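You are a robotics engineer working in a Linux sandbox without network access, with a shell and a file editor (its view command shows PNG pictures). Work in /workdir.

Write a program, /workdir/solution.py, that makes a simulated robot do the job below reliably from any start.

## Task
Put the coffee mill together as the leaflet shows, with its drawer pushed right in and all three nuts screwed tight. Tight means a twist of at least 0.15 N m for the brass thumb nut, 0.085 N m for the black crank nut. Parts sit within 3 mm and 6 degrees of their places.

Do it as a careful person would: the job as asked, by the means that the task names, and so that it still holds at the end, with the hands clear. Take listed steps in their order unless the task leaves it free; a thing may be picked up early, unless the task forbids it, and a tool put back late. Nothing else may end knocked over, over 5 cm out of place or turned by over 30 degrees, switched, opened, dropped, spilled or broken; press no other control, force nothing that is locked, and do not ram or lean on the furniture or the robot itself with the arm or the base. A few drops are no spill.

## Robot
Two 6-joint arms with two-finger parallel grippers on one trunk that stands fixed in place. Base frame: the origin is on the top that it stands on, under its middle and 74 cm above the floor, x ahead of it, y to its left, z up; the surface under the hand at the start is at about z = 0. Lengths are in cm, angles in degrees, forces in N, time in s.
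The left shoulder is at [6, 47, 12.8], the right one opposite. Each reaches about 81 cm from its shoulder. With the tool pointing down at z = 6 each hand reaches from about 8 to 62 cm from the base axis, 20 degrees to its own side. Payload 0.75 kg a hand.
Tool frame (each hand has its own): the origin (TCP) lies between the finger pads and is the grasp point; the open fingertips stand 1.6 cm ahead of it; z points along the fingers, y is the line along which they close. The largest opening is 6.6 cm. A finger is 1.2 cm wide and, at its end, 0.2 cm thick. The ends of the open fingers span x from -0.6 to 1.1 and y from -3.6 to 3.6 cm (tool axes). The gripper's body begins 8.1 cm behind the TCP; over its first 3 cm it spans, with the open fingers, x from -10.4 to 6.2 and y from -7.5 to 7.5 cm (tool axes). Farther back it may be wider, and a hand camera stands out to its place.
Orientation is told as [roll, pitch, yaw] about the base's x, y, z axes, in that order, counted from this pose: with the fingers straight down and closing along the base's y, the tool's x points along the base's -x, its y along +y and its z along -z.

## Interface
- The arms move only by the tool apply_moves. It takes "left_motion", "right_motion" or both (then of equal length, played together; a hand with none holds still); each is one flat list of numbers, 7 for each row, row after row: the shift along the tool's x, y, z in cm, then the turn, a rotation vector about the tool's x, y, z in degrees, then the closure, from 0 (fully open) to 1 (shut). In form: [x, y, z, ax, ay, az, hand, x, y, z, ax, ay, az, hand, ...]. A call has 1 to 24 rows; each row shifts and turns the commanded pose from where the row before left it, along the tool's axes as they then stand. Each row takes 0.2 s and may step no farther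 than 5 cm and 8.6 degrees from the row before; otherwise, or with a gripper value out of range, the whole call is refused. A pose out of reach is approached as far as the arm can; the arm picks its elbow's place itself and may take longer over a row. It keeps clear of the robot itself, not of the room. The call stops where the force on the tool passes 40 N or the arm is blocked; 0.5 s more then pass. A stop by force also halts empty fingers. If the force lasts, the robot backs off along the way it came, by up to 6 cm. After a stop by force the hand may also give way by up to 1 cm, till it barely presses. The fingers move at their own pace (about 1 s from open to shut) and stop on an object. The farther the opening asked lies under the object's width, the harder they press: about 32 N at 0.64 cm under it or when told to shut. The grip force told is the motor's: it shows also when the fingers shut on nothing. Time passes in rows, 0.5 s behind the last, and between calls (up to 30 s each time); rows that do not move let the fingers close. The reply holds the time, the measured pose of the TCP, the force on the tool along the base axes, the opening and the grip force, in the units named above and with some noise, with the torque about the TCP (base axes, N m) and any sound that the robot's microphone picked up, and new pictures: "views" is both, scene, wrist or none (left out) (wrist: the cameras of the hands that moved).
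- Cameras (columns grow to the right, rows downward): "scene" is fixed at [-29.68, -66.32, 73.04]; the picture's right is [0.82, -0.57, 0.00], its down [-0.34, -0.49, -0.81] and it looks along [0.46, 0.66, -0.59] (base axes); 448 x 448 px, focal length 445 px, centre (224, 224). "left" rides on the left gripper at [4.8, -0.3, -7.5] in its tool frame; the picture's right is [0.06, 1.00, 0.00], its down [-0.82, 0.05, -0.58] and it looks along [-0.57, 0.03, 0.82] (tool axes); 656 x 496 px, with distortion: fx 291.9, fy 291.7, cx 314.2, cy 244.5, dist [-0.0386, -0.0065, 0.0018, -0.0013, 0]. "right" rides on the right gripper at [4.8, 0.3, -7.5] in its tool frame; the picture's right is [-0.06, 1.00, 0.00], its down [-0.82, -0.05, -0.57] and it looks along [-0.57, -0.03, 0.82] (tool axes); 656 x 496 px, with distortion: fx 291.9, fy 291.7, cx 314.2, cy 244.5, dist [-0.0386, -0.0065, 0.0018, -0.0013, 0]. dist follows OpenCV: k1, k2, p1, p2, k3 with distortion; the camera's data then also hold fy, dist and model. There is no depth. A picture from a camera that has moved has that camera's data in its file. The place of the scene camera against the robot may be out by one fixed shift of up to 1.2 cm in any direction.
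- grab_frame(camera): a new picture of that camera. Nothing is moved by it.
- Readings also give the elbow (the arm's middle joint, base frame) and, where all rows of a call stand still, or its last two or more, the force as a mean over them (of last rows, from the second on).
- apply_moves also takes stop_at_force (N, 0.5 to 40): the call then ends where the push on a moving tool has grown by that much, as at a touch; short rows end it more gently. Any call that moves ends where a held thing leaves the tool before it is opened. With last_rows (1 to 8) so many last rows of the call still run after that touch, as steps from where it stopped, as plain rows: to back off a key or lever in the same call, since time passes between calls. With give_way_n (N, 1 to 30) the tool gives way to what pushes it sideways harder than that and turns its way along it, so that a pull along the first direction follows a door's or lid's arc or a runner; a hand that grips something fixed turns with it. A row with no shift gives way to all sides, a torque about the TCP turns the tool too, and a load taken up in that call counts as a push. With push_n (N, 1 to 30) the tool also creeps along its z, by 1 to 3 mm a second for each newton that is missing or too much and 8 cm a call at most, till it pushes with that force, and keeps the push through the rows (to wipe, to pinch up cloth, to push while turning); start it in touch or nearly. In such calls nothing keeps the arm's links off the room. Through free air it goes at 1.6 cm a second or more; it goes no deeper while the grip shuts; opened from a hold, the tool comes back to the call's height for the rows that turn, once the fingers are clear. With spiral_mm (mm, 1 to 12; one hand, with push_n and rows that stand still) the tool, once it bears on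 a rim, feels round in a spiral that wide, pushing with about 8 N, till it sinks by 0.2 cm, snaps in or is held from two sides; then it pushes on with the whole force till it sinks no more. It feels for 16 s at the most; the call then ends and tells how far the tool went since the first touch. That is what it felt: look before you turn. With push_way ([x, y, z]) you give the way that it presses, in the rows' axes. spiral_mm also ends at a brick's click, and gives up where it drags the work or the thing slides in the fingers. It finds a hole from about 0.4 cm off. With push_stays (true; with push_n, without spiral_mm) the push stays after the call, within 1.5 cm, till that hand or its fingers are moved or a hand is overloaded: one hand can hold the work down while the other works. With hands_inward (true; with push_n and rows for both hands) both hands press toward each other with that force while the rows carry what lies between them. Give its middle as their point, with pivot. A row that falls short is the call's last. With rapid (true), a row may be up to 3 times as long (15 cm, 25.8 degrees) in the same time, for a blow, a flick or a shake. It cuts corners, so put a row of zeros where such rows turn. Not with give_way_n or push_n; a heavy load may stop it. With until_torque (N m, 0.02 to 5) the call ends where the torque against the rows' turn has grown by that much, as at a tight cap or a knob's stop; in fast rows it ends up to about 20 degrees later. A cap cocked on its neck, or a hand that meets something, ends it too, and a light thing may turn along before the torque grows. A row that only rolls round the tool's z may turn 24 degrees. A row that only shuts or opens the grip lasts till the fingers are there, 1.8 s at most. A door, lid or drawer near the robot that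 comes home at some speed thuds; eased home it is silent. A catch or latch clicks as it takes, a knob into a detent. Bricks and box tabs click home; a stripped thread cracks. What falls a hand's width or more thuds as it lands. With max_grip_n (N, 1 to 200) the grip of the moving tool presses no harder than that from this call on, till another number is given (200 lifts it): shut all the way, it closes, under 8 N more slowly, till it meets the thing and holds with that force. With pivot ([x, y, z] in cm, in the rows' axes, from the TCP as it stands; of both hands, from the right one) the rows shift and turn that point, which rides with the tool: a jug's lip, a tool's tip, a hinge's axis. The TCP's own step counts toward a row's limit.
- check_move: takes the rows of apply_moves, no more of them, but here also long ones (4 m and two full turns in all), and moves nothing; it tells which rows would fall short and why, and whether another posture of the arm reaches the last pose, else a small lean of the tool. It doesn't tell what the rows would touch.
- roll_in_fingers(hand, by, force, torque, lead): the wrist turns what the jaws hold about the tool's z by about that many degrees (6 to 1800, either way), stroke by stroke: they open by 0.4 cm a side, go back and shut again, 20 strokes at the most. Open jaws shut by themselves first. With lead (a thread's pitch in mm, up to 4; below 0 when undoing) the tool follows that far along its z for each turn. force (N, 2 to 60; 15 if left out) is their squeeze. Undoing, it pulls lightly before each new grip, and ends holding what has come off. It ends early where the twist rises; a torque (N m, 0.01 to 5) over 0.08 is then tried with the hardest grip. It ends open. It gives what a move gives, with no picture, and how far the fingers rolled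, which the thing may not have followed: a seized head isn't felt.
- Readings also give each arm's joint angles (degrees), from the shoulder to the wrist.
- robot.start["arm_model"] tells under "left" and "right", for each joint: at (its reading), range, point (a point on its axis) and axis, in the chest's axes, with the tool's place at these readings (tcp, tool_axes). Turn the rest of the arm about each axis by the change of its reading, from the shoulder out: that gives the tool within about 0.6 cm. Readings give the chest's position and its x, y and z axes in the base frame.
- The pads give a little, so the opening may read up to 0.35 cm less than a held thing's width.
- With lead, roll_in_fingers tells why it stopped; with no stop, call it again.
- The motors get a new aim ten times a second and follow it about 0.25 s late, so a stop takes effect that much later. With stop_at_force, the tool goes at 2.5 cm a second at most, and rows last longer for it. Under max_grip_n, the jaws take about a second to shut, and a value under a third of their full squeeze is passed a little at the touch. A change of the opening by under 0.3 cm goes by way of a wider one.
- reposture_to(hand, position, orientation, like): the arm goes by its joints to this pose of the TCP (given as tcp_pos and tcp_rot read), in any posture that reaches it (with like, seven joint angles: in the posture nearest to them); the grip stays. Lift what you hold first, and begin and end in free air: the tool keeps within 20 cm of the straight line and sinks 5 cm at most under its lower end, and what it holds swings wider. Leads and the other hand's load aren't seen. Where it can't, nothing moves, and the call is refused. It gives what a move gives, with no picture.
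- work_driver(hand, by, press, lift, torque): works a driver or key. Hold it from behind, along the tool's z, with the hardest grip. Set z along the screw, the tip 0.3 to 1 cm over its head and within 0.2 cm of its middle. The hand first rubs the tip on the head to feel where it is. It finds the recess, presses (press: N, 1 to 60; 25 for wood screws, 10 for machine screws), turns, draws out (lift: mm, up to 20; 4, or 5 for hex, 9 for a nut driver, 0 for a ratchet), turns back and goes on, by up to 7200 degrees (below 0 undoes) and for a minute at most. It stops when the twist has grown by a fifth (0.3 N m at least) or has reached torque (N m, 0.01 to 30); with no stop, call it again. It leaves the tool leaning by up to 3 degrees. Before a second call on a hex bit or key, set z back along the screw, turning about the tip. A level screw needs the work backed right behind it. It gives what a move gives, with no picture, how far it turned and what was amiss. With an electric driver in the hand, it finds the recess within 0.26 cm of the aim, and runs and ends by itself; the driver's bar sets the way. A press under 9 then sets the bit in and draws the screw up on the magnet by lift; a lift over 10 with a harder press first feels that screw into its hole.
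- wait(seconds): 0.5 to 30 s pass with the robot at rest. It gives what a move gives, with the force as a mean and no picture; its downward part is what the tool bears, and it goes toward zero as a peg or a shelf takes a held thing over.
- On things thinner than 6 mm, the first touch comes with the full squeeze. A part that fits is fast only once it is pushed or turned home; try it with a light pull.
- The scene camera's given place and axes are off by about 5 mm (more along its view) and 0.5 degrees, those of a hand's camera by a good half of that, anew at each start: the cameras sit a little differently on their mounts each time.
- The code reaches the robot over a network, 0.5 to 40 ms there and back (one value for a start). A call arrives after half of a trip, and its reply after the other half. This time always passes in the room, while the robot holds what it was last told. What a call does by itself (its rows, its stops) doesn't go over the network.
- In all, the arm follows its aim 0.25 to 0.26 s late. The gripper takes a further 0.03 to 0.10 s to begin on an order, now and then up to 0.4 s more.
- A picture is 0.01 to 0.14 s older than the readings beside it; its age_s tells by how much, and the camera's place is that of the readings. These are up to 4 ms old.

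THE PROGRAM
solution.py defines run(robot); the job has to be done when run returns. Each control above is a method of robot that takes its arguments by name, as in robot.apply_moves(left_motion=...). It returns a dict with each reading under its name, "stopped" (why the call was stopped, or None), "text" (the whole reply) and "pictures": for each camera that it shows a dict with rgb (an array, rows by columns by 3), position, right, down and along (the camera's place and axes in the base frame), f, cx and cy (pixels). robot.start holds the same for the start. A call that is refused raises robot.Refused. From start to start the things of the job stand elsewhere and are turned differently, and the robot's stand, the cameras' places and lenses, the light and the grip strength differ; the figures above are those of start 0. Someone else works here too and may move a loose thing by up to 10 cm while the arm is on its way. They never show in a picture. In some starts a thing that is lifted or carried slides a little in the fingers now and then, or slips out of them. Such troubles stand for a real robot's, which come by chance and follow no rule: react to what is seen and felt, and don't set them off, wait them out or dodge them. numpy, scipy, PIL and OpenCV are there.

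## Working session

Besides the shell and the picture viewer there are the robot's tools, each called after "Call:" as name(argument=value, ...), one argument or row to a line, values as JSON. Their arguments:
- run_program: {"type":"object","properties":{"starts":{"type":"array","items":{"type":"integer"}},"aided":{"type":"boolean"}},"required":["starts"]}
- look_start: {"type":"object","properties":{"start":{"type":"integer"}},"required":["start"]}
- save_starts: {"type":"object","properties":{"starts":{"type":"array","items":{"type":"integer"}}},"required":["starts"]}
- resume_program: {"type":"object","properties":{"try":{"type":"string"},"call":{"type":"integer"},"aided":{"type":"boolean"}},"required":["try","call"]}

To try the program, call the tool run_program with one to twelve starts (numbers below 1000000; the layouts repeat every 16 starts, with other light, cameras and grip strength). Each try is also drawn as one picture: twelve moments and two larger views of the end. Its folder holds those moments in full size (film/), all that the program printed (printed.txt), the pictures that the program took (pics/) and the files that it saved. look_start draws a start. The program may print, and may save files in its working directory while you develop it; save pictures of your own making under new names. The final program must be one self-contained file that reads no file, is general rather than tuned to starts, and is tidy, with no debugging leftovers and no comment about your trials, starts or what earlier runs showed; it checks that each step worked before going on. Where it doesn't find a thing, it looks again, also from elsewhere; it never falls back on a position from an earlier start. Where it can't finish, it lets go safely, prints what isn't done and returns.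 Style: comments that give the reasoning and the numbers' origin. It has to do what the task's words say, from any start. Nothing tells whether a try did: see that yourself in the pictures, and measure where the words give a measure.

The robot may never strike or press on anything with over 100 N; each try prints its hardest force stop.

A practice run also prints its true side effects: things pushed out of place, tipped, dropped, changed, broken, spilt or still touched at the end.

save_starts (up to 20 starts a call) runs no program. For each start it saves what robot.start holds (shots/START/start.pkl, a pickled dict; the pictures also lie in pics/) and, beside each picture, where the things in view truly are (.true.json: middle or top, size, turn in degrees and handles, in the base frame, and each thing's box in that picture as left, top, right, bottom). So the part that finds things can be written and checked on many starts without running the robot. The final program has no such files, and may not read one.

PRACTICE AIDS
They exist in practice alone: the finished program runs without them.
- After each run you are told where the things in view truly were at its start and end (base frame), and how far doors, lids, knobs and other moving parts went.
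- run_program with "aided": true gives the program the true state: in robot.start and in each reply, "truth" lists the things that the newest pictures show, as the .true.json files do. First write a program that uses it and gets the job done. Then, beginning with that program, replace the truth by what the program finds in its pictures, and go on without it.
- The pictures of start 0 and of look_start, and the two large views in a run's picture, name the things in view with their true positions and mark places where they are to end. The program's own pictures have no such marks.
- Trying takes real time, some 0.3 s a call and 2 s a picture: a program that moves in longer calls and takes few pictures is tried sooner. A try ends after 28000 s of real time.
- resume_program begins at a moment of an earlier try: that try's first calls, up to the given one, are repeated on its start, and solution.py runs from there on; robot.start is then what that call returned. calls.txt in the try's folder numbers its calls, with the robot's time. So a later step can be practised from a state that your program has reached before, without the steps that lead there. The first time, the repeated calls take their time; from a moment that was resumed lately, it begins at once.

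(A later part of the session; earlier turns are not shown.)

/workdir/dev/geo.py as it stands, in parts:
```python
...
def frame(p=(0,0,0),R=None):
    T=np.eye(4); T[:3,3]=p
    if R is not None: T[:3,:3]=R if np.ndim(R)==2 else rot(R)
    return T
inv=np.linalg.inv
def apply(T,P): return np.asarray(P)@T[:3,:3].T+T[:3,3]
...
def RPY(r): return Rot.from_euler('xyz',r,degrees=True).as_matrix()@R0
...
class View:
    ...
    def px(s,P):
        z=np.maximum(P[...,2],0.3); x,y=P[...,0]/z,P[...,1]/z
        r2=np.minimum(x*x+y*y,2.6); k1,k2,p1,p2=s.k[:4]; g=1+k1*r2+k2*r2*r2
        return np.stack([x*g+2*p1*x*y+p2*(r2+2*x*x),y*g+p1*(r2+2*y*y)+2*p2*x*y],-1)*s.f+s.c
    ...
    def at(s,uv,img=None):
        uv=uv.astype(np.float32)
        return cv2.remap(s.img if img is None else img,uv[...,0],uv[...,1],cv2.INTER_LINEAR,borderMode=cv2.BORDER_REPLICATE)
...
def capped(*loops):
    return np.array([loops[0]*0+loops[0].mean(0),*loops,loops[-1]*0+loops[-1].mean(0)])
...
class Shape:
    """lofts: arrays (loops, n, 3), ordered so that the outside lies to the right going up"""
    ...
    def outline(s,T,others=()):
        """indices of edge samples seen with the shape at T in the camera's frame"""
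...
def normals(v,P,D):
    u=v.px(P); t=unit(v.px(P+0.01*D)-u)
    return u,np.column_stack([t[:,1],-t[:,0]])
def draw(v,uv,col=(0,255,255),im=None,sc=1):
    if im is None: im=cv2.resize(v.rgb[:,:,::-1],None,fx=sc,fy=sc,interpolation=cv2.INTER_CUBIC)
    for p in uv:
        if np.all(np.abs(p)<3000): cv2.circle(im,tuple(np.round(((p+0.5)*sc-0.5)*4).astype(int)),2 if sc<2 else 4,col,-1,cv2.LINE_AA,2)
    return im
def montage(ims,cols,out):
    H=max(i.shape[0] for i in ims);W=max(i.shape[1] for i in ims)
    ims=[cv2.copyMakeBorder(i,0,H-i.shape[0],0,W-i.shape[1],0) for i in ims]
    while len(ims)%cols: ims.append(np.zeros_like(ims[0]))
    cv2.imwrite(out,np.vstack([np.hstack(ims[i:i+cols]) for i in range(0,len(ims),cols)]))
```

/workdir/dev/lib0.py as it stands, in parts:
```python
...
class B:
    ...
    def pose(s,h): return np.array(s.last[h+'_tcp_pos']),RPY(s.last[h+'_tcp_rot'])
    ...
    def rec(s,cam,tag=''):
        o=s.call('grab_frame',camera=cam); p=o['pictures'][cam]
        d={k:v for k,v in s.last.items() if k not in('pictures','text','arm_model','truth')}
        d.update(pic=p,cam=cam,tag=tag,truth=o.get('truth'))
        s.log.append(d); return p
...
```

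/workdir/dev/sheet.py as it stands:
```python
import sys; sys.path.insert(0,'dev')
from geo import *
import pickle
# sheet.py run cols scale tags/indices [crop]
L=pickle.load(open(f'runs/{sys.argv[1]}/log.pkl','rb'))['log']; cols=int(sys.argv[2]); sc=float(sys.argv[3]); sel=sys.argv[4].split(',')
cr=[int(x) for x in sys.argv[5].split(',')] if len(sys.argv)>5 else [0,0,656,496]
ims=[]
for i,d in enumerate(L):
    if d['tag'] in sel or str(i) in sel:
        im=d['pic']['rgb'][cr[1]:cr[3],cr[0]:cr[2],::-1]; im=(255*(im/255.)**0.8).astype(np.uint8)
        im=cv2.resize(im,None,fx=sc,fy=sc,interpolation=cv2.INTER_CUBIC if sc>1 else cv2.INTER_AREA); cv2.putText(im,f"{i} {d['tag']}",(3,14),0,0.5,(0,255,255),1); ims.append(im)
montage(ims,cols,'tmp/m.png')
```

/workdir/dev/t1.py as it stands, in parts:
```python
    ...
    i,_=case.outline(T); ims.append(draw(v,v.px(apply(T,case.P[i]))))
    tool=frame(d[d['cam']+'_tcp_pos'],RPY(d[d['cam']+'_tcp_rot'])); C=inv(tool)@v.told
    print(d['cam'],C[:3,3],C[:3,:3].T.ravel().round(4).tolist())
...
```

View /workdir/tmp/m.png

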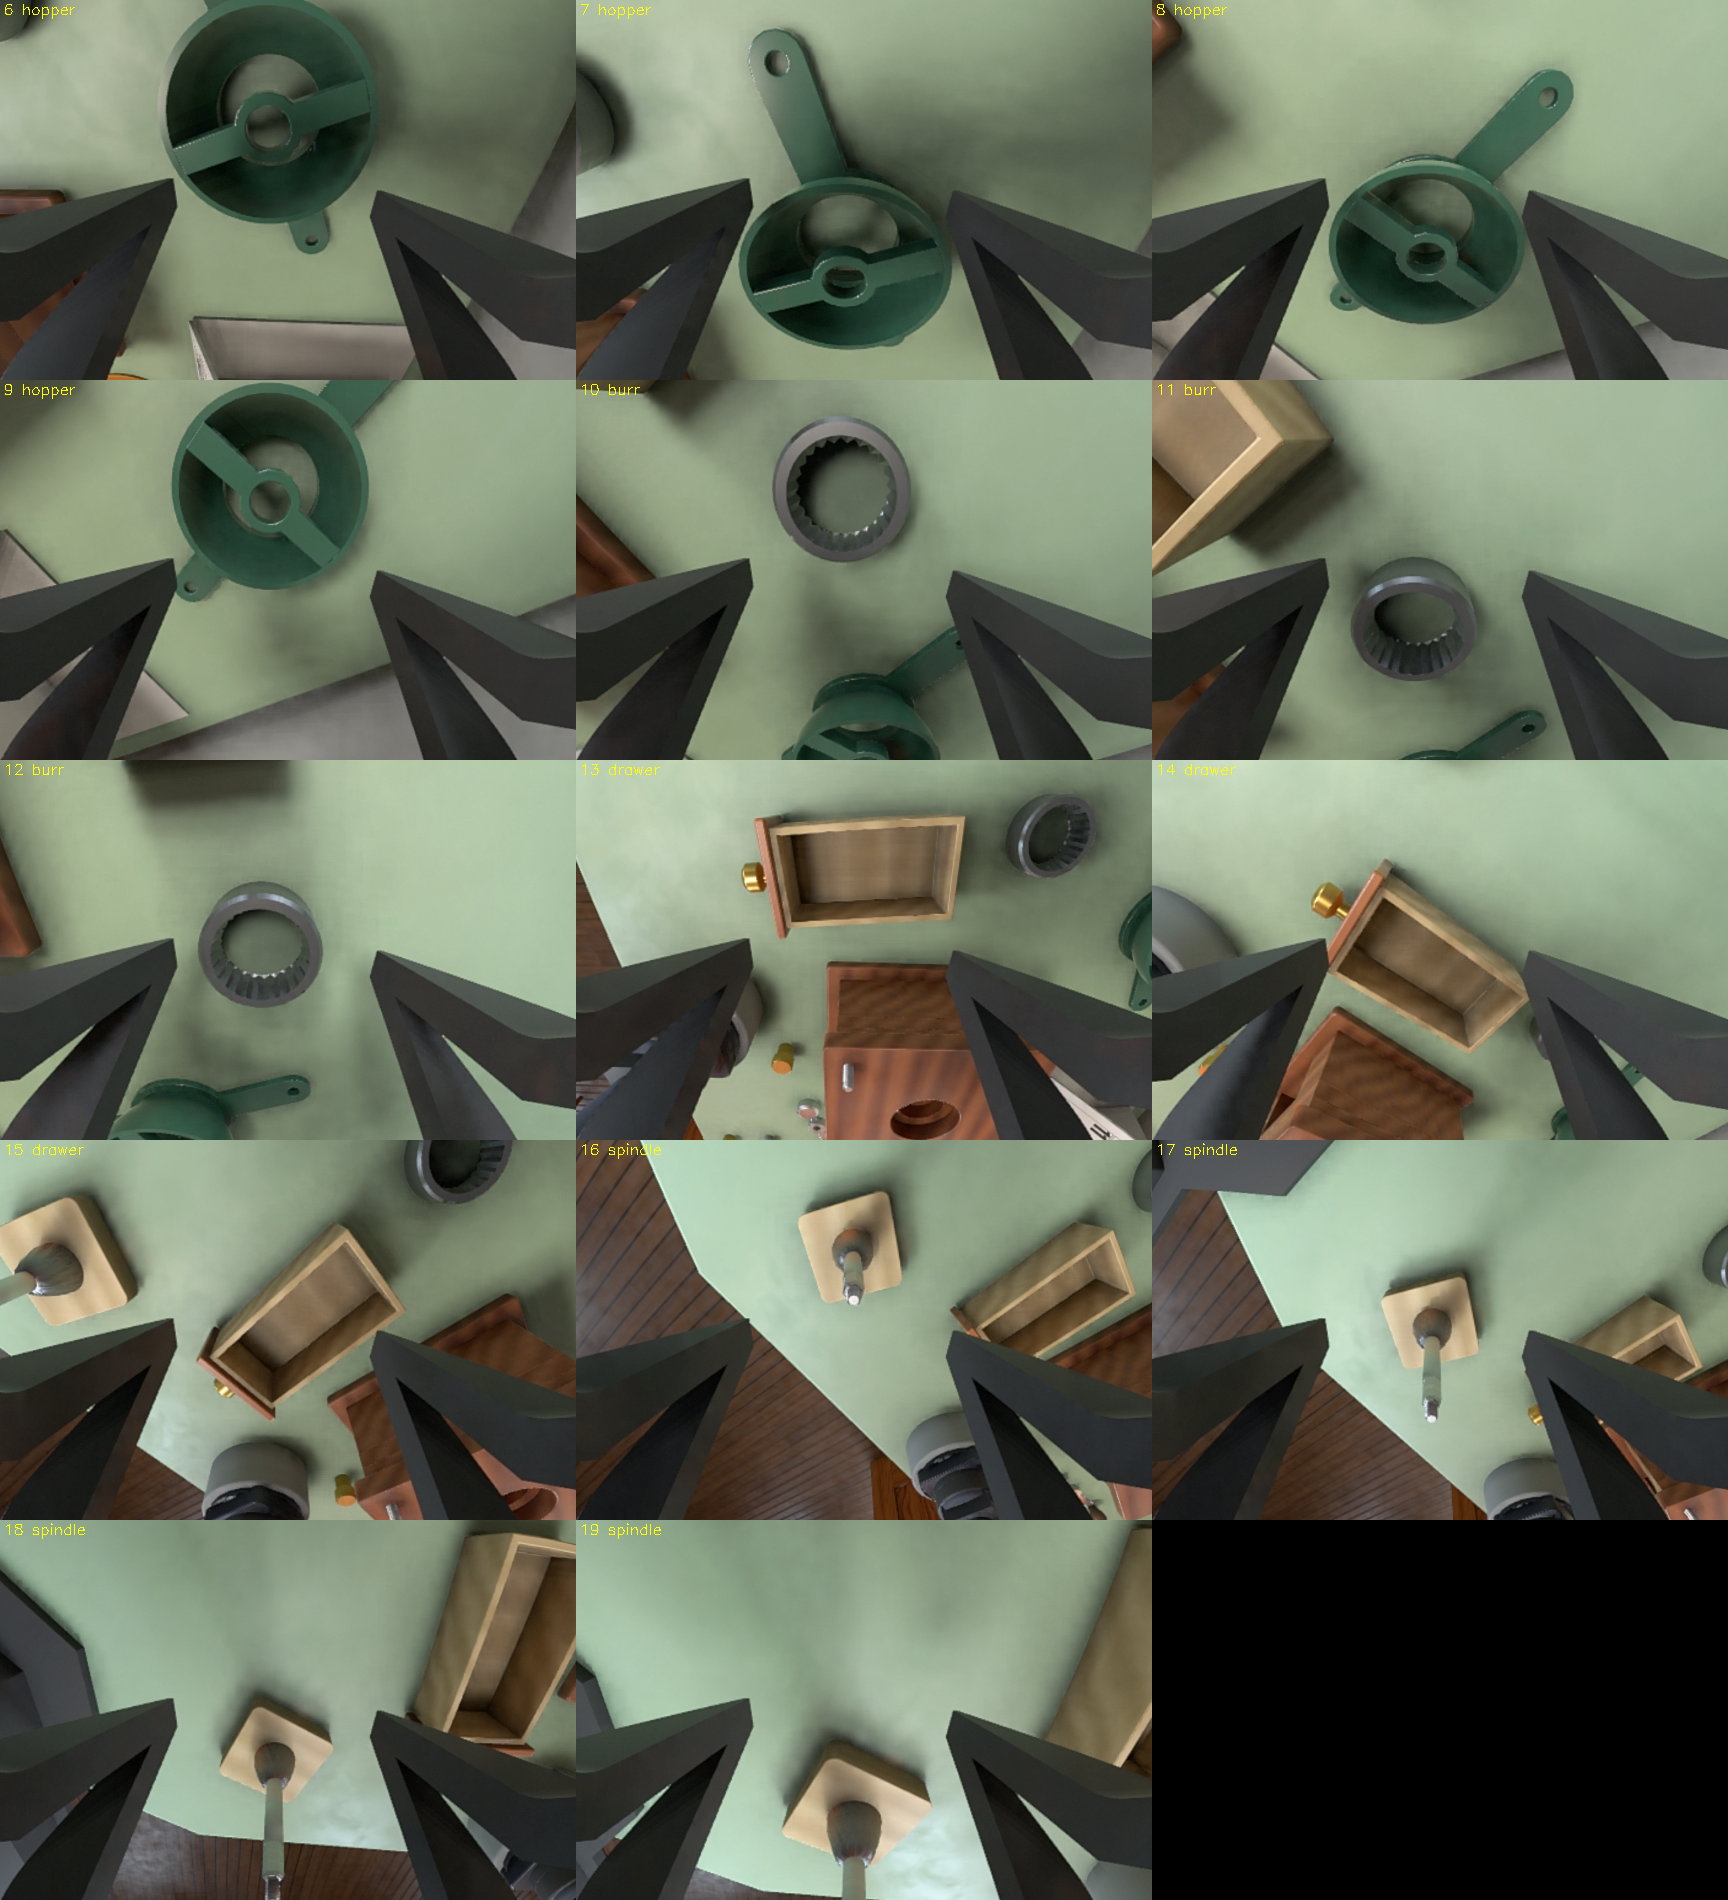

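```bash
cd /workdir; python3 dev/sheet.py 005_start2 4 1.2 cover,collar,crank,bush,cnut,tnut 150,20,500,320; cp tmp/m.png tmp/m1.png;  python3 dev/sheet.py 005_start2 3 0.9 front,0,3,5; cp tmp/m.png tmp/m2.png
```

```text
(no output)
```

View /workdir/tmp/m1.png

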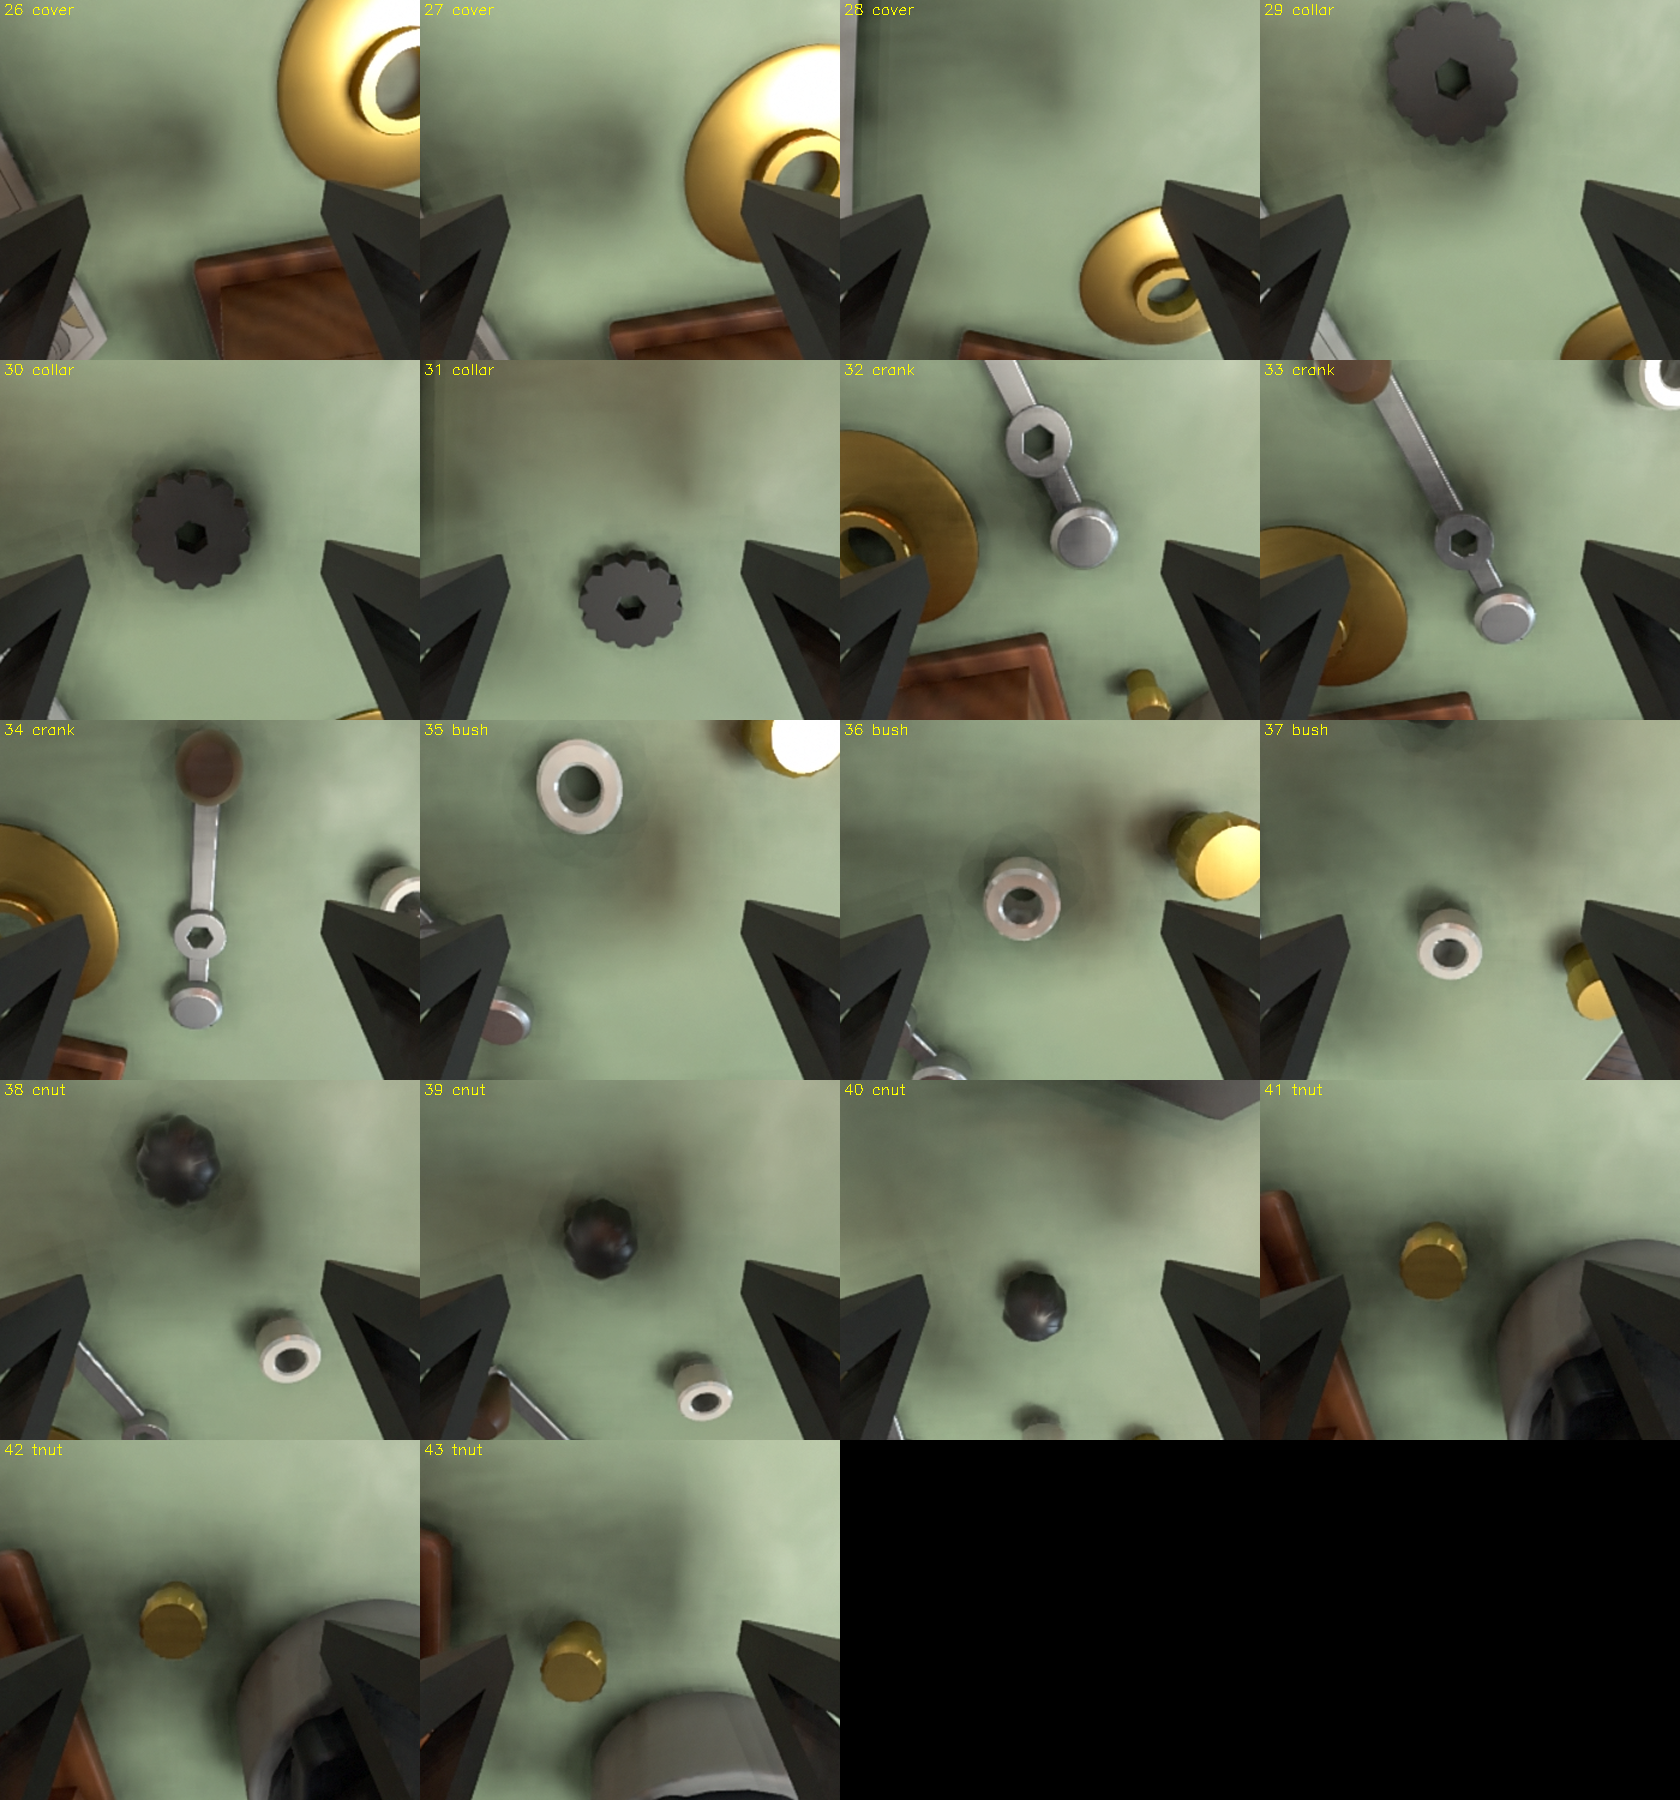

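View /workdir/tmp/m2.png

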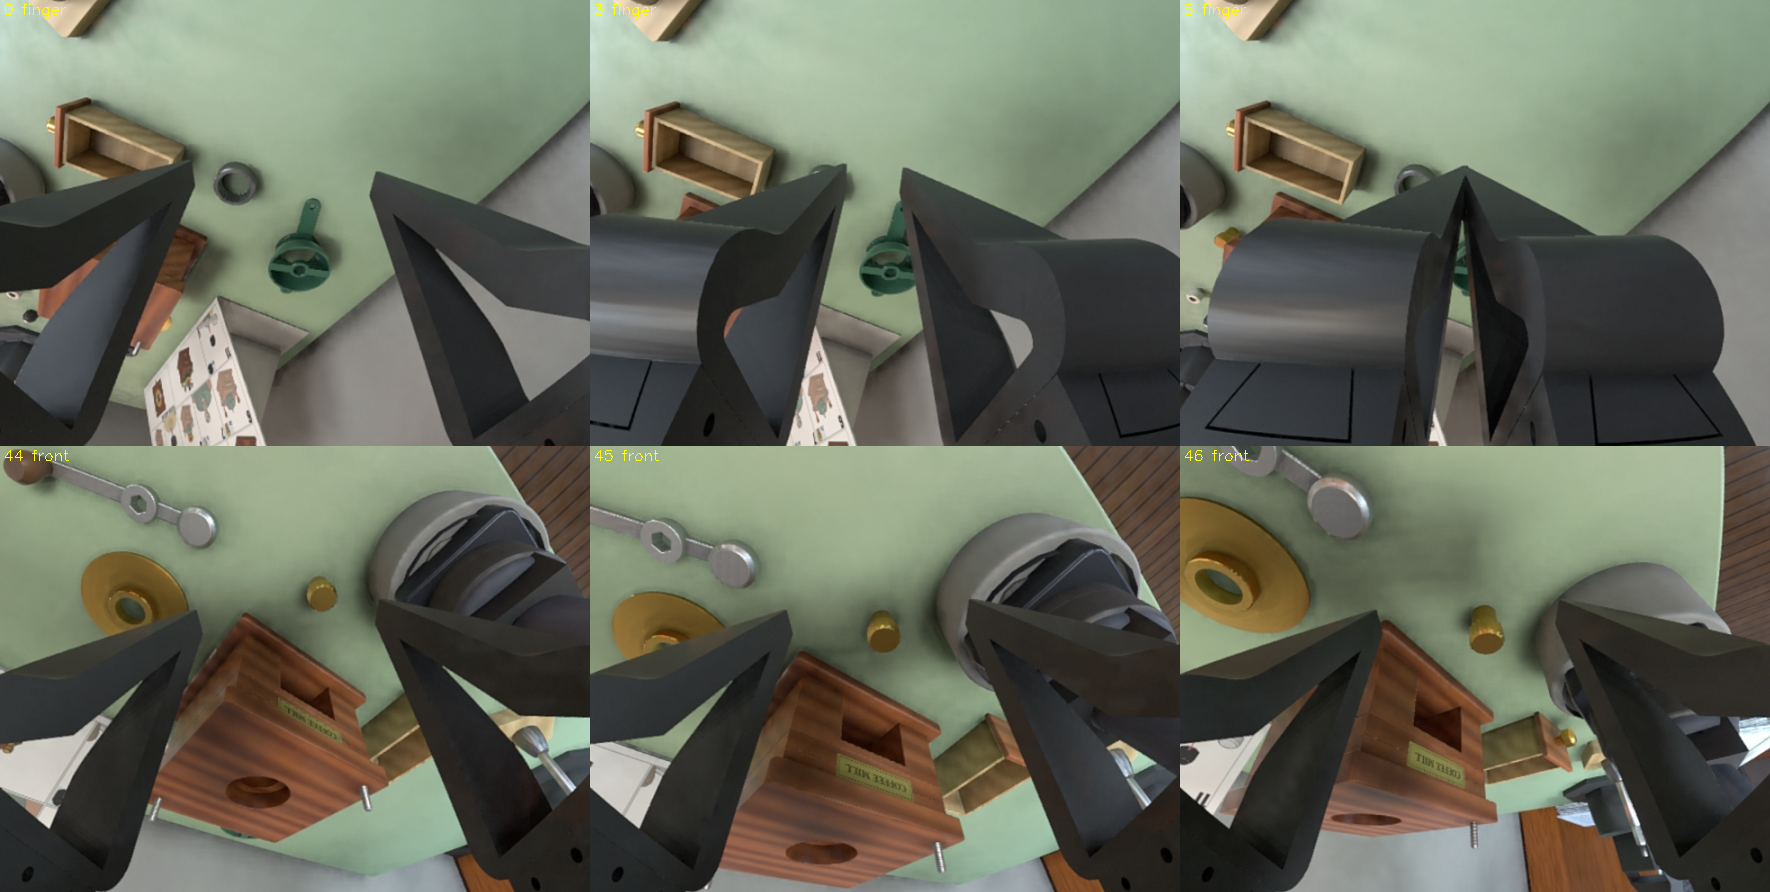

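```bash
cd /workdir; cat > dev/t2.py <<'EOF'
import sys; sys.path.insert(0,'dev')
from geo import *
import pickle
L=pickle.load(open('runs/005_start2/log.pkl','rb'))['log']
ims=[]
for k in (0,2,3,5):
    d=L[k]; v=View(d['pic']); h=d['cam']; w=d[h+'_width']; print(w)
    tool=frame(d[h+'_tcp_pos'],RPY(d[h+'_tcp_rot'])); C=inv(tool)@v.told
    im=(255*(v.rgb[:,:,::-1]/255.)**0.6).astype(np.uint8)[150:].copy()
    im=cv2.resize(im,None,fx=1.4,fy=1.4,interpolation=cv2.INTER_CUBIC)
    for x in range(0,656,50): cv2.line(im,(int(x*1.4),0),(int(x*1.4),8),(0,255,255)); cv2.putText(im,str(x),(int(x*1.4),20),0,.4,(0,255,255))
    for y in range(200,496,50): cv2.line(im,(0,int((y-150)*1.4)),(8,int((y-150)*1.4)),(0,255,255)); cv2.putText(im,str(y),(10,int((y-150)*1.4)+4),0,.4,(0,255,255))
    ims.append(im)
montage(ims,2,'tmp/m.png')
print([L[k]['left_width'] for k in range(6)],[L[k]['right_width'] for k in range(20,26)])
EOF
python3 dev/t2.py
```

```text
6.61
3.3
1.98
0.01
[6.61, 4.58, 3.3, 1.98, 0.99, 0.01] [6.61, 4.6, 3.28, 2.01, 0.99, 0.0]
```

View /workdir/tmp/m.png

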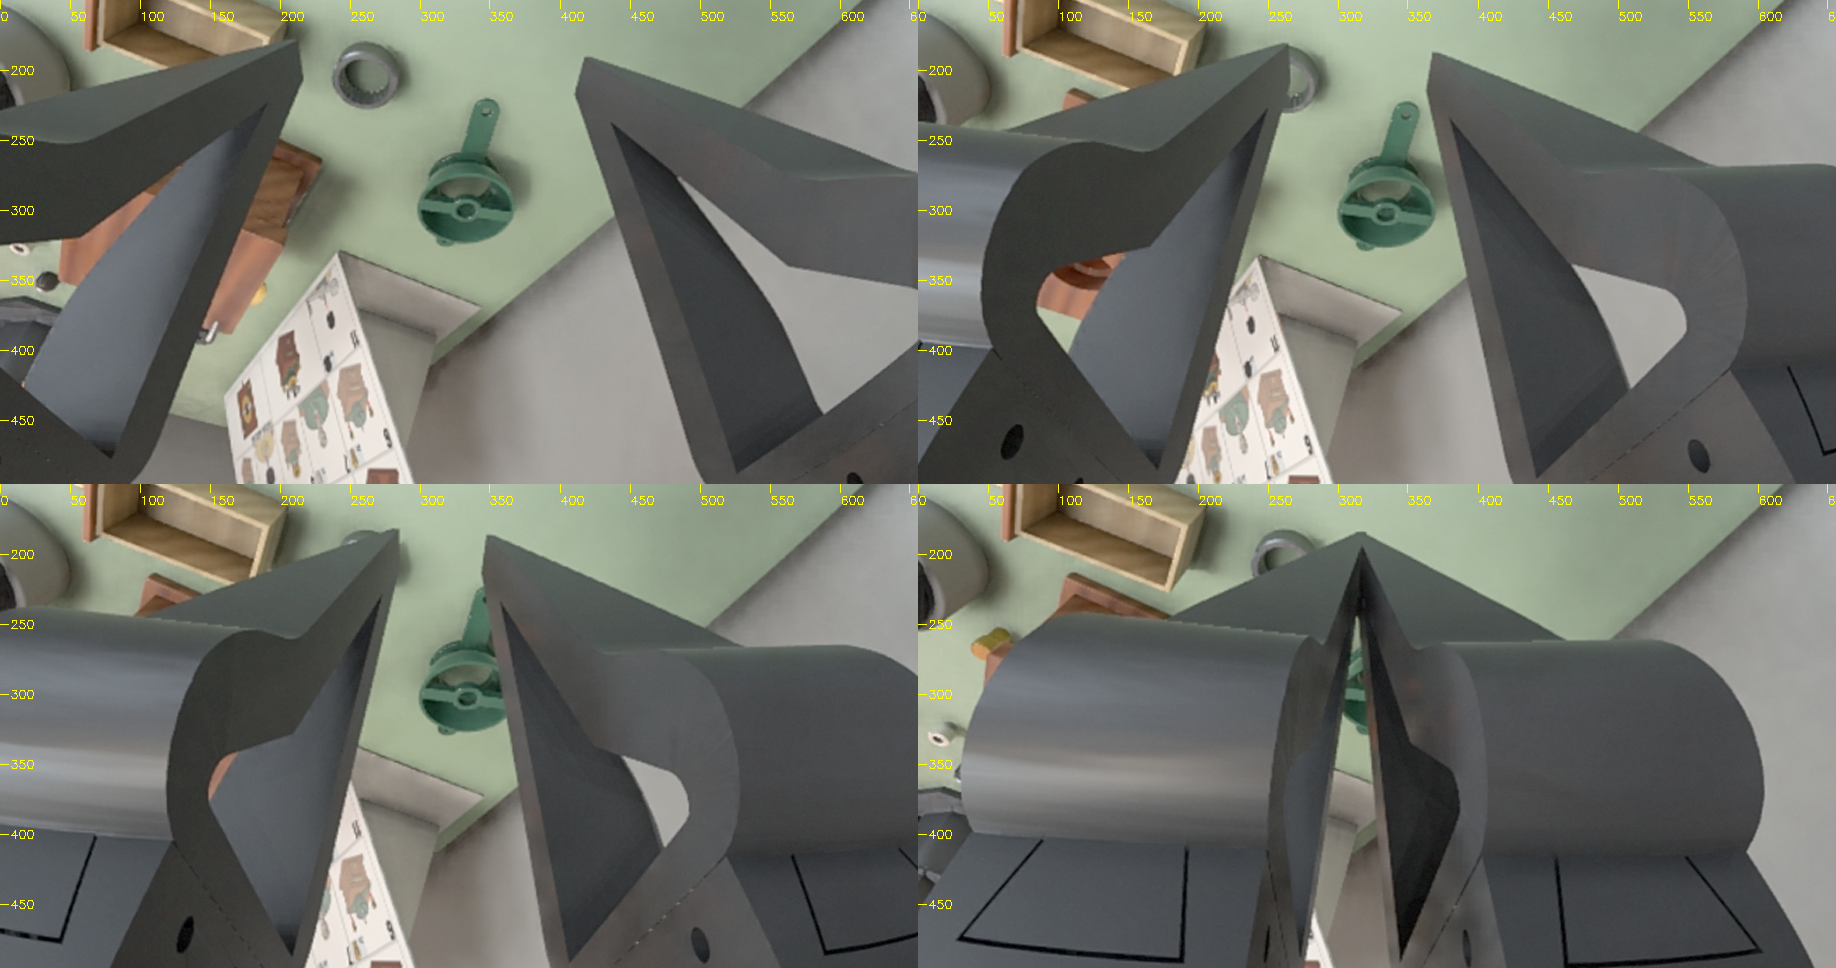

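```bash
cd /workdir; cat >> dev/geo.py <<'EOF'
def redness(c): return np.log((c[...,0]+8)/(c[...,1]+8))
def any_edge(a,b): return np.linalg.norm(np.log((a+12)/(b+12)),axis=-1)
def darker(a,b): return np.log((b+12)/(a+12)).mean(-1)
def redder(a,b): return 2*(redness(a)-redness(b))
def peaks(v,u,n,reach,kind,keep=4):
    """offsets (px) and strengths (0..1) of the picture's edges along each normal"""
    t=np.arange(-reach-3,reach+3.1,1.0); side=np.column_stack([-n[:,1],n[:,0]])
    line=u[:,None]+t[None,:,None]*n[:,None]
    c=sum(v.at(line+k*side[:,None]) for k in(-1.5,0,1.5))/3
    g=np.linalg.norm(c[:,2:]-c[:,:-2],axis=-1)
    l,m,r=g[:,:-2],g[:,1:-1],g[:,2:]
    st=kind(c[:,:-4],c[:,4:])
    ins=(line[:,2:-2,0]>2)&(line[:,2:-2,0]<v.w-3)&(line[:,2:-2,1]>2)&(line[:,2:-2,1]<v.h-3)
    st=np.where((m>l)&(m>=r)&(m>4)&ins,np.maximum(st-0.06,0),0); st=st/(st+0.25)
    off=t[2:-2]+0.5*(l-r)/np.minimum(l-2*m+r,-1e-6)*(st>0)
    k=np.argsort(-st,axis=1)[:,:keep]
    return np.take_along_axis(off,k,1),np.take_along_axis(st,k,1)
def fingers_hide(*a): pass
class Term:
    """pose(x) -> T (shape in camera), make(x) -> lofts (optional)"""
    def __init__(s,v,shape,pose,others=lambda x:(),kind=any_edge,inner=any_edge,make=None,use=None,w=1.):
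        s.v,s.shape,s.pose,s.others,s.kind,s.inner,s.make,s.use,s.w=v,shape,pose,others,kind,inner,make,use,w
    def look(s,x,reach):
        if s.make: s.shape=Shape(s.make(x),getattr(s,'pitch',0.15))
        sh,v=s.shape,s.v; T=s.pose(x); i,cont=sh.outline(T,s.others(x))
        if s.use is not None: k=s.use(sh,i,cont); i,cont=i[k],cont[k]
        P=apply(T,sh.P[i]); u,n=normals(v,P,sh.D[i]@T[:3,:3].T)
        out=v.px(P+0.01*(sh.n1[i]+sh.n2[i])@T[:3,:3].T)-u
        n*=np.where((out*n).sum(1)<0,-1,1)[:,None]
        k=(u[:,0]>3)&(u[:,0]<v.w-4)&(u[:,1]>3)&(u[:,1]<v.h-4)
        # one sample per 3 px
        _,first=np.unique(np.round(u/2.5).astype(int)@[1,4096]*512+sh.tag[i]%512,return_index=True); kk=np.zeros(len(u),bool); kk[first]=True; k&=kk
        s.i,s.u,s.n,s.cont=i[k],u[k],n[k],cont[k]
        s.off=np.zeros((len(s.i),4)); s.st=s.off.copy()
        for m,kind in((s.cont,s.kind),(~s.cont,s.inner)):
            if m.any() and kind: s.off[m],s.st[m]=peaks(v,s.u[m],s.n[m],reach,kind)
    def shift(s,x):
        P=s.shape.P[s.i]
        if s.make:
            V=np.concatenate([L.reshape(-1,3) for L in s.make(x)]); sh=s.shape; t=sh.t[s.i]; P=V[sh.a[s.i]]*(1-t)+V[sh.b[s.i]]*t
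        return ((s.v.px(apply(s.pose(x),P))-s.u)*s.n).sum(1)
def fit(terms,x0,sig,sched=(8,4,2,1),mean=None,dep=None):
    x=np.array(x0,float); mean=x.copy() if mean is None else np.array(mean,float); sig=np.array(sig,float)
    for sg in sched:
        Js=[]
        for ti,t in enumerate(terms):
            t.look(x,int(2.5*sg+2)); J=np.zeros((len(t.i),len(x)))
            for k in (range(len(x)) if dep is None else dep[ti]):
                e=np.zeros(len(x)); e[k]=1e-3; J[:,k]=t.shift(x+e)/1e-3
            Js.append(J)
        J=np.concatenate(Js); off=np.concatenate([t.off for t in terms]); st=np.concatenate([t.st for t in terms]); tw=np.concatenate([np.full(len(t.i),t.w) for t in terms])
        dx=np.zeros(len(x))
        for it in range(8):
            s_=sg*(1-0.05*it)
            r=off-(J@dx)[:,None]; w=st*np.exp(-0.5*(r/s_)**2); W=w.sum(1)
            tgt=(w*off).sum(1)/(W+1e-9); W=tw*W/(W+0.25)/(4*s_**2)
            H=(J*W[:,None]).T@J+np.diag(1/sig**2)
            dx=np.linalg.solve(H,J.T@(W*tgt)+(mean-x)/sig**2)
        x+=dx
    for t in terms:
        r=t.off-t.shift(x)[:,None]; t.hit=((np.abs(r)<1.2)&(t.st>0.1)).any(1)
        k=np.argmin(np.abs(r)+99*(t.st<=0.1),1); t.res=r[np.arange(len(r)),k]; t.now=t.u+t.n*t.shift(x)[:,None]
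    return x,np.linalg.inv(H)
def show(terms,sc=1,crop=None,gamma=0.75):
    v=terms[0].v
    im=cv2.resize((255*(v.rgb[:,:,::-1]/255.)**gamma).astype(np.uint8),None,fx=sc,fy=sc,interpolation=cv2.INTER_CUBIC)
    for t in terms:
        draw(v,t.now[t.hit],(0,255,255),im,sc); draw(v,t.now[~t.hit],(255,0,255),im,sc)
    if crop=='auto':
        u=np.concatenate([t.now for t in terms]); crop=[*np.maximum(u.min(0)-12,0),*(u.max(0)+12)]
    if crop: im=im[int(crop[1]*sc):int(crop[3]*sc),int(crop[0]*sc):int(crop[2]*sc)]
    return im
def tw(x): return frame(x[:3],x[3:6])
EOF
cat > dev/t3.py <<'EOF'
import sys; sys.path.insert(0,'dev')
from geo import *
import pickle
from scipy.optimize import least_squares
L=pickle.load(open('runs/005_start2/log.pkl','rb'))['log']
d=L[0]; v=View(d['pic']); h='left'
C=inv(frame(d[h+'_tcp_pos'],RPY(d[h+'_tcp_rot'])))@v.told
obs={'A':[(-1,6.61,211,178),(-1,3.3,263.5,181),(-1,1.98,284.5,182),(1,6.61,418,191),(1,3.3,368,187),(1,1.98,348,186)],
'B':[(-1,6.61,216,205),(-1,3.3,265,208),(1,6.61,411,216),(1,3.3,364,213),(1,1.98,344,212)],
'C':[(-1,6.61,58,252),(-1,3.3,165,258),(-1,1.98,211,259),(-1,0,280,261),(1,6.61,572,277),(1,3.3,471,272),(1,1.98,430,270),(1,0,360,268)],
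'D':[(-1,6.61,100,470),(1,6.61,496,480)],
'E':[(-1,6.61,190,223),(-1,3.3,250,228),(-1,1.98,272,230),(1,6.61,437,238),(1,3.3,380,234),(1,1.98,358,234)],
'F':[(-1,6.61,57,319),(-1,3.3,166,325),(-1,1.98,209,328),(1,6.61,562,339),(1,3.3,467,338),(1,1.98,424,336)],
'G':[(-1,6.61,80,478),(-1,3.3,171,485),(-1,1.98,209,487),(-1,0,273,490),(1,6.61,526,488),(1,3.3,441,490),(1,1.98,407,491),(1,0,345,492)],
'H':[(-1,3.3,57,410),(-1,1.98,123,404),(-1,0,249,412),(1,3.3,581,413),(1,1.98,520,415),(1,0,402,415)],
'I':[(-1,0,52,397),(1,0,591,412)],
'J':[(-1,3.3,60,243),(-1,1.98,95,244),(-1,0,178,247),(1,3.3,570,268),(1,1.98,530,266),(1,0,465,261)]}
def res(x):
    r=[]
    for k,(n,o) in enumerate(obs.items()):
        p=x[3+3*k:6+3*k]
        for s,w,a,b in o:
            r+=list(v.px(apply(inv(frame(x[:3])@C),np.array([p[0],s*(w/2+p[1]),p[2]])))-(a,b))
        r+=[p[1]*0.01]
    return np.array(r+[x[0]*100,x[2]*100])
s=least_squares(res,np.zeros(3+3*len(obs))); print(s.x[:3]); 
for n,p in zip(obs,s.x[3:].reshape(-1,3)): print(n,p)
print(np.std(s.fun))
EOF
python3 dev/t3.py
```

```text
[-0.    0.06 -0.  ]
A [0.98 0.02 1.18]
B [-0.    0.03  1.23]
C [ 2.05  0.6  -4.19]
D [-4.84  2.15 -4.93]
E [ 0.33  0.2  -0.59]
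F [ 1.15  0.63 -4.69]
G [-1.44  0.65 -5.98]
H [ 2.2   0.66 -6.36]
I [ 2.56  2.05 -6.5 ]
J [ 2.31  2.03 -4.31]
1.7985480965264786
```

```bash
cd /workdir; cat > dev/t4.py <<'EOF'
import sys; sys.path.insert(0,'dev')
from geo import *
import pickle
L=pickle.load(open('runs/005_start2/log.pkl','rb'))['log']
def finger(p,w,s):
    xa,xb,zt,yo,xa1,xb1,yi1,yo1,bx,bz,br,xo1,ytip=p
    def ring(k):
        l=lambda a,b:a+(b-a)*k
        z=l(zt,-4.0); yi=l(ytip,yi1)
        return np.array([[l(xa,xo1),l(yo,yo1),z],[l(xb,xb1),l(yo,yo1),z],[l(xb,xb1),yi,z],[l(xa,xa1),yi,z]])
    A=capped(ring(1.4),ring(1),ring(0))
    a=np.arange(16)*np.pi/8
    B=capped(*[np.column_stack([bx+br*np.cos(a),np.full(16,y),bz-br*np.sin(a)]) for y in(yi1,yo1)])
    out=[]
    for M in(A,B):
        M=M+[0,w/2,0]
        if s<0: M=(M*[1,-1,1])[:,::-1]
        out.append(M)
    return out
p0=[1,0,1.3,0.15,2.05,-1.4,.6,2.05,1.7,-5.2,1.15,2.3,0]
views=[]
for i in range(16):
    d=pickle.load(open(f'shots/{i}/start.pkl','rb'))
    for h in('left','right'): views.append((d,h,d['pictures'][h],(i,h)))
for k in list(range(6))+list(range(20,26)): views.append((L[k],L[k]['cam'],L[k]['pic'],(2,L[k]['cam'])))
keys=sorted({v[3] for v in views}); n=len(p0)
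terms=[];dep=[];Cs={}
for d,h,pic,key in views:
    v=View(pic); C=inv(frame(d[h+'_tcp_pos'],RPY(d[h+'_tcp_rot'])))@v.told; o=n+6*keys.index(key); w=d[h+'_width']
    C=Cs.setdefault(key,C)
    t=Term(v,None,lambda x,C=C,o=o:inv(frame(x[o:o+3])@C@frame((0,0,0),x[o+3:o+6])),kind=darker,inner=None,make=lambda x,w=w:finger(x[:n],w,1)+finger(x[:n],w,-1),use=lambda sh,i,c:c&(sh.P[i,2]>-5.2)); t.pitch=0.08
    terms.append(t); dep.append(list(range(n))+list(range(o,o+6)))
x0=np.r_[p0,np.zeros(6*len(keys))]; sig=np.r_[np.full(n,0.5),np.tile([.2,.2,.2,.25,.25,.25],len(keys))]
x,cov=fit(terms,x0,sig,(12,8,5,3,2,1,0.7),dep=dep)
print(x[:n].round(3).tolist()); X=x[n:].reshape(-1,6); print(X.mean(0),X.std(0)); print(X[:8])
print(np.array([t.hit.mean() for t in terms])); print(np.array([t.res[t.hit].std() for t in terms]))
for h in('left','right'):
    A=np.array([Cs[k][:3,3] for k in keys if k[1]==h]); B=np.array([Cs[k][:3,3]+X[keys.index(k),:3] for k in keys if k[1]==h]); print(h,'told',A.mean(0),A.std(0),'true',B.mean(0),B.std(0))
montage([show([terms[k]],1,(0,150,656,496)) for k in(0,3,8,34,35,37)],2,'tmp/m.png')
EOF
time python3 dev/t4.py
```

```text
[0.899, -0.119, 1.632, -0.0, 2.05, -2.164, 0.57, 2.662, 1.544, -4.112, 0.53, 1.964, -0.011]
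[ 0.01  0.02 -0.01 -0.    0.01  0.02] [0.22 0.21 0.28 0.17 0.17 0.21]
[[ 0.29  0.09  0.07 -0.3   0.39  0.53]
 [ 0.01  0.05  0.04 -0.17 -0.12 -0.12]
 [-0.04 -0.12  0.23 -0.08  0.21 -0.14]
 [-0.07  0.02  0.1  -0.03 -0.12  0.31]
 [-0.17  0.04  0.31  0.16 -0.08 -0.  ]
 [-0.31 -0.2   0.12  0.37 -0.34  0.03]
 [ 0.34 -0.04 -0.08 -0.21  0.21 -0.23]
 [-0.17  0.14 -0.16  0.19 -0.25  0.05]]
[0.76 0.76 0.81 0.79 0.72 0.75 0.67 0.72 0.63 0.74 0.68 0.71 0.63 0.75 0.63 0.75 0.71 0.78 0.78 0.77 0.77 0.75 0.73 0.72 0.74 0.82 0.64 0.75 0.78 0.78 0.76 0.74 0.75 0.76 0.67 0.52 0.52 0.13 0.61
 0.52 0.47 0.46 0.39 0.33]
[0.28 0.37 0.29 0.26 0.3  0.31 0.32 0.26 0.24 0.28 0.28 0.2  0.28 0.32 0.22 0.28 0.24 0.27 0.22 0.27 0.24 0.26 0.26 0.24 0.27 0.24 0.3  0.25 0.26 0.28 0.28 0.26 0.3  0.41 0.33 0.37 0.4  0.72 0.32
 0.43 0.44 0.56 0.49 0.47]
left told [ 4.76 -0.3  -7.48] [0.03 0.03 0.01] true [ 4.79 -0.24 -7.5 ] [0.21 0.21 0.26]
right told [ 4.75  0.29 -7.62] [0.04 0.02 0.02] true [ 4.74  0.28 -7.61] [0.21 0.21 0.29]
real	0m21.602s
user	0m25.281s
sys	0m1.428s
```

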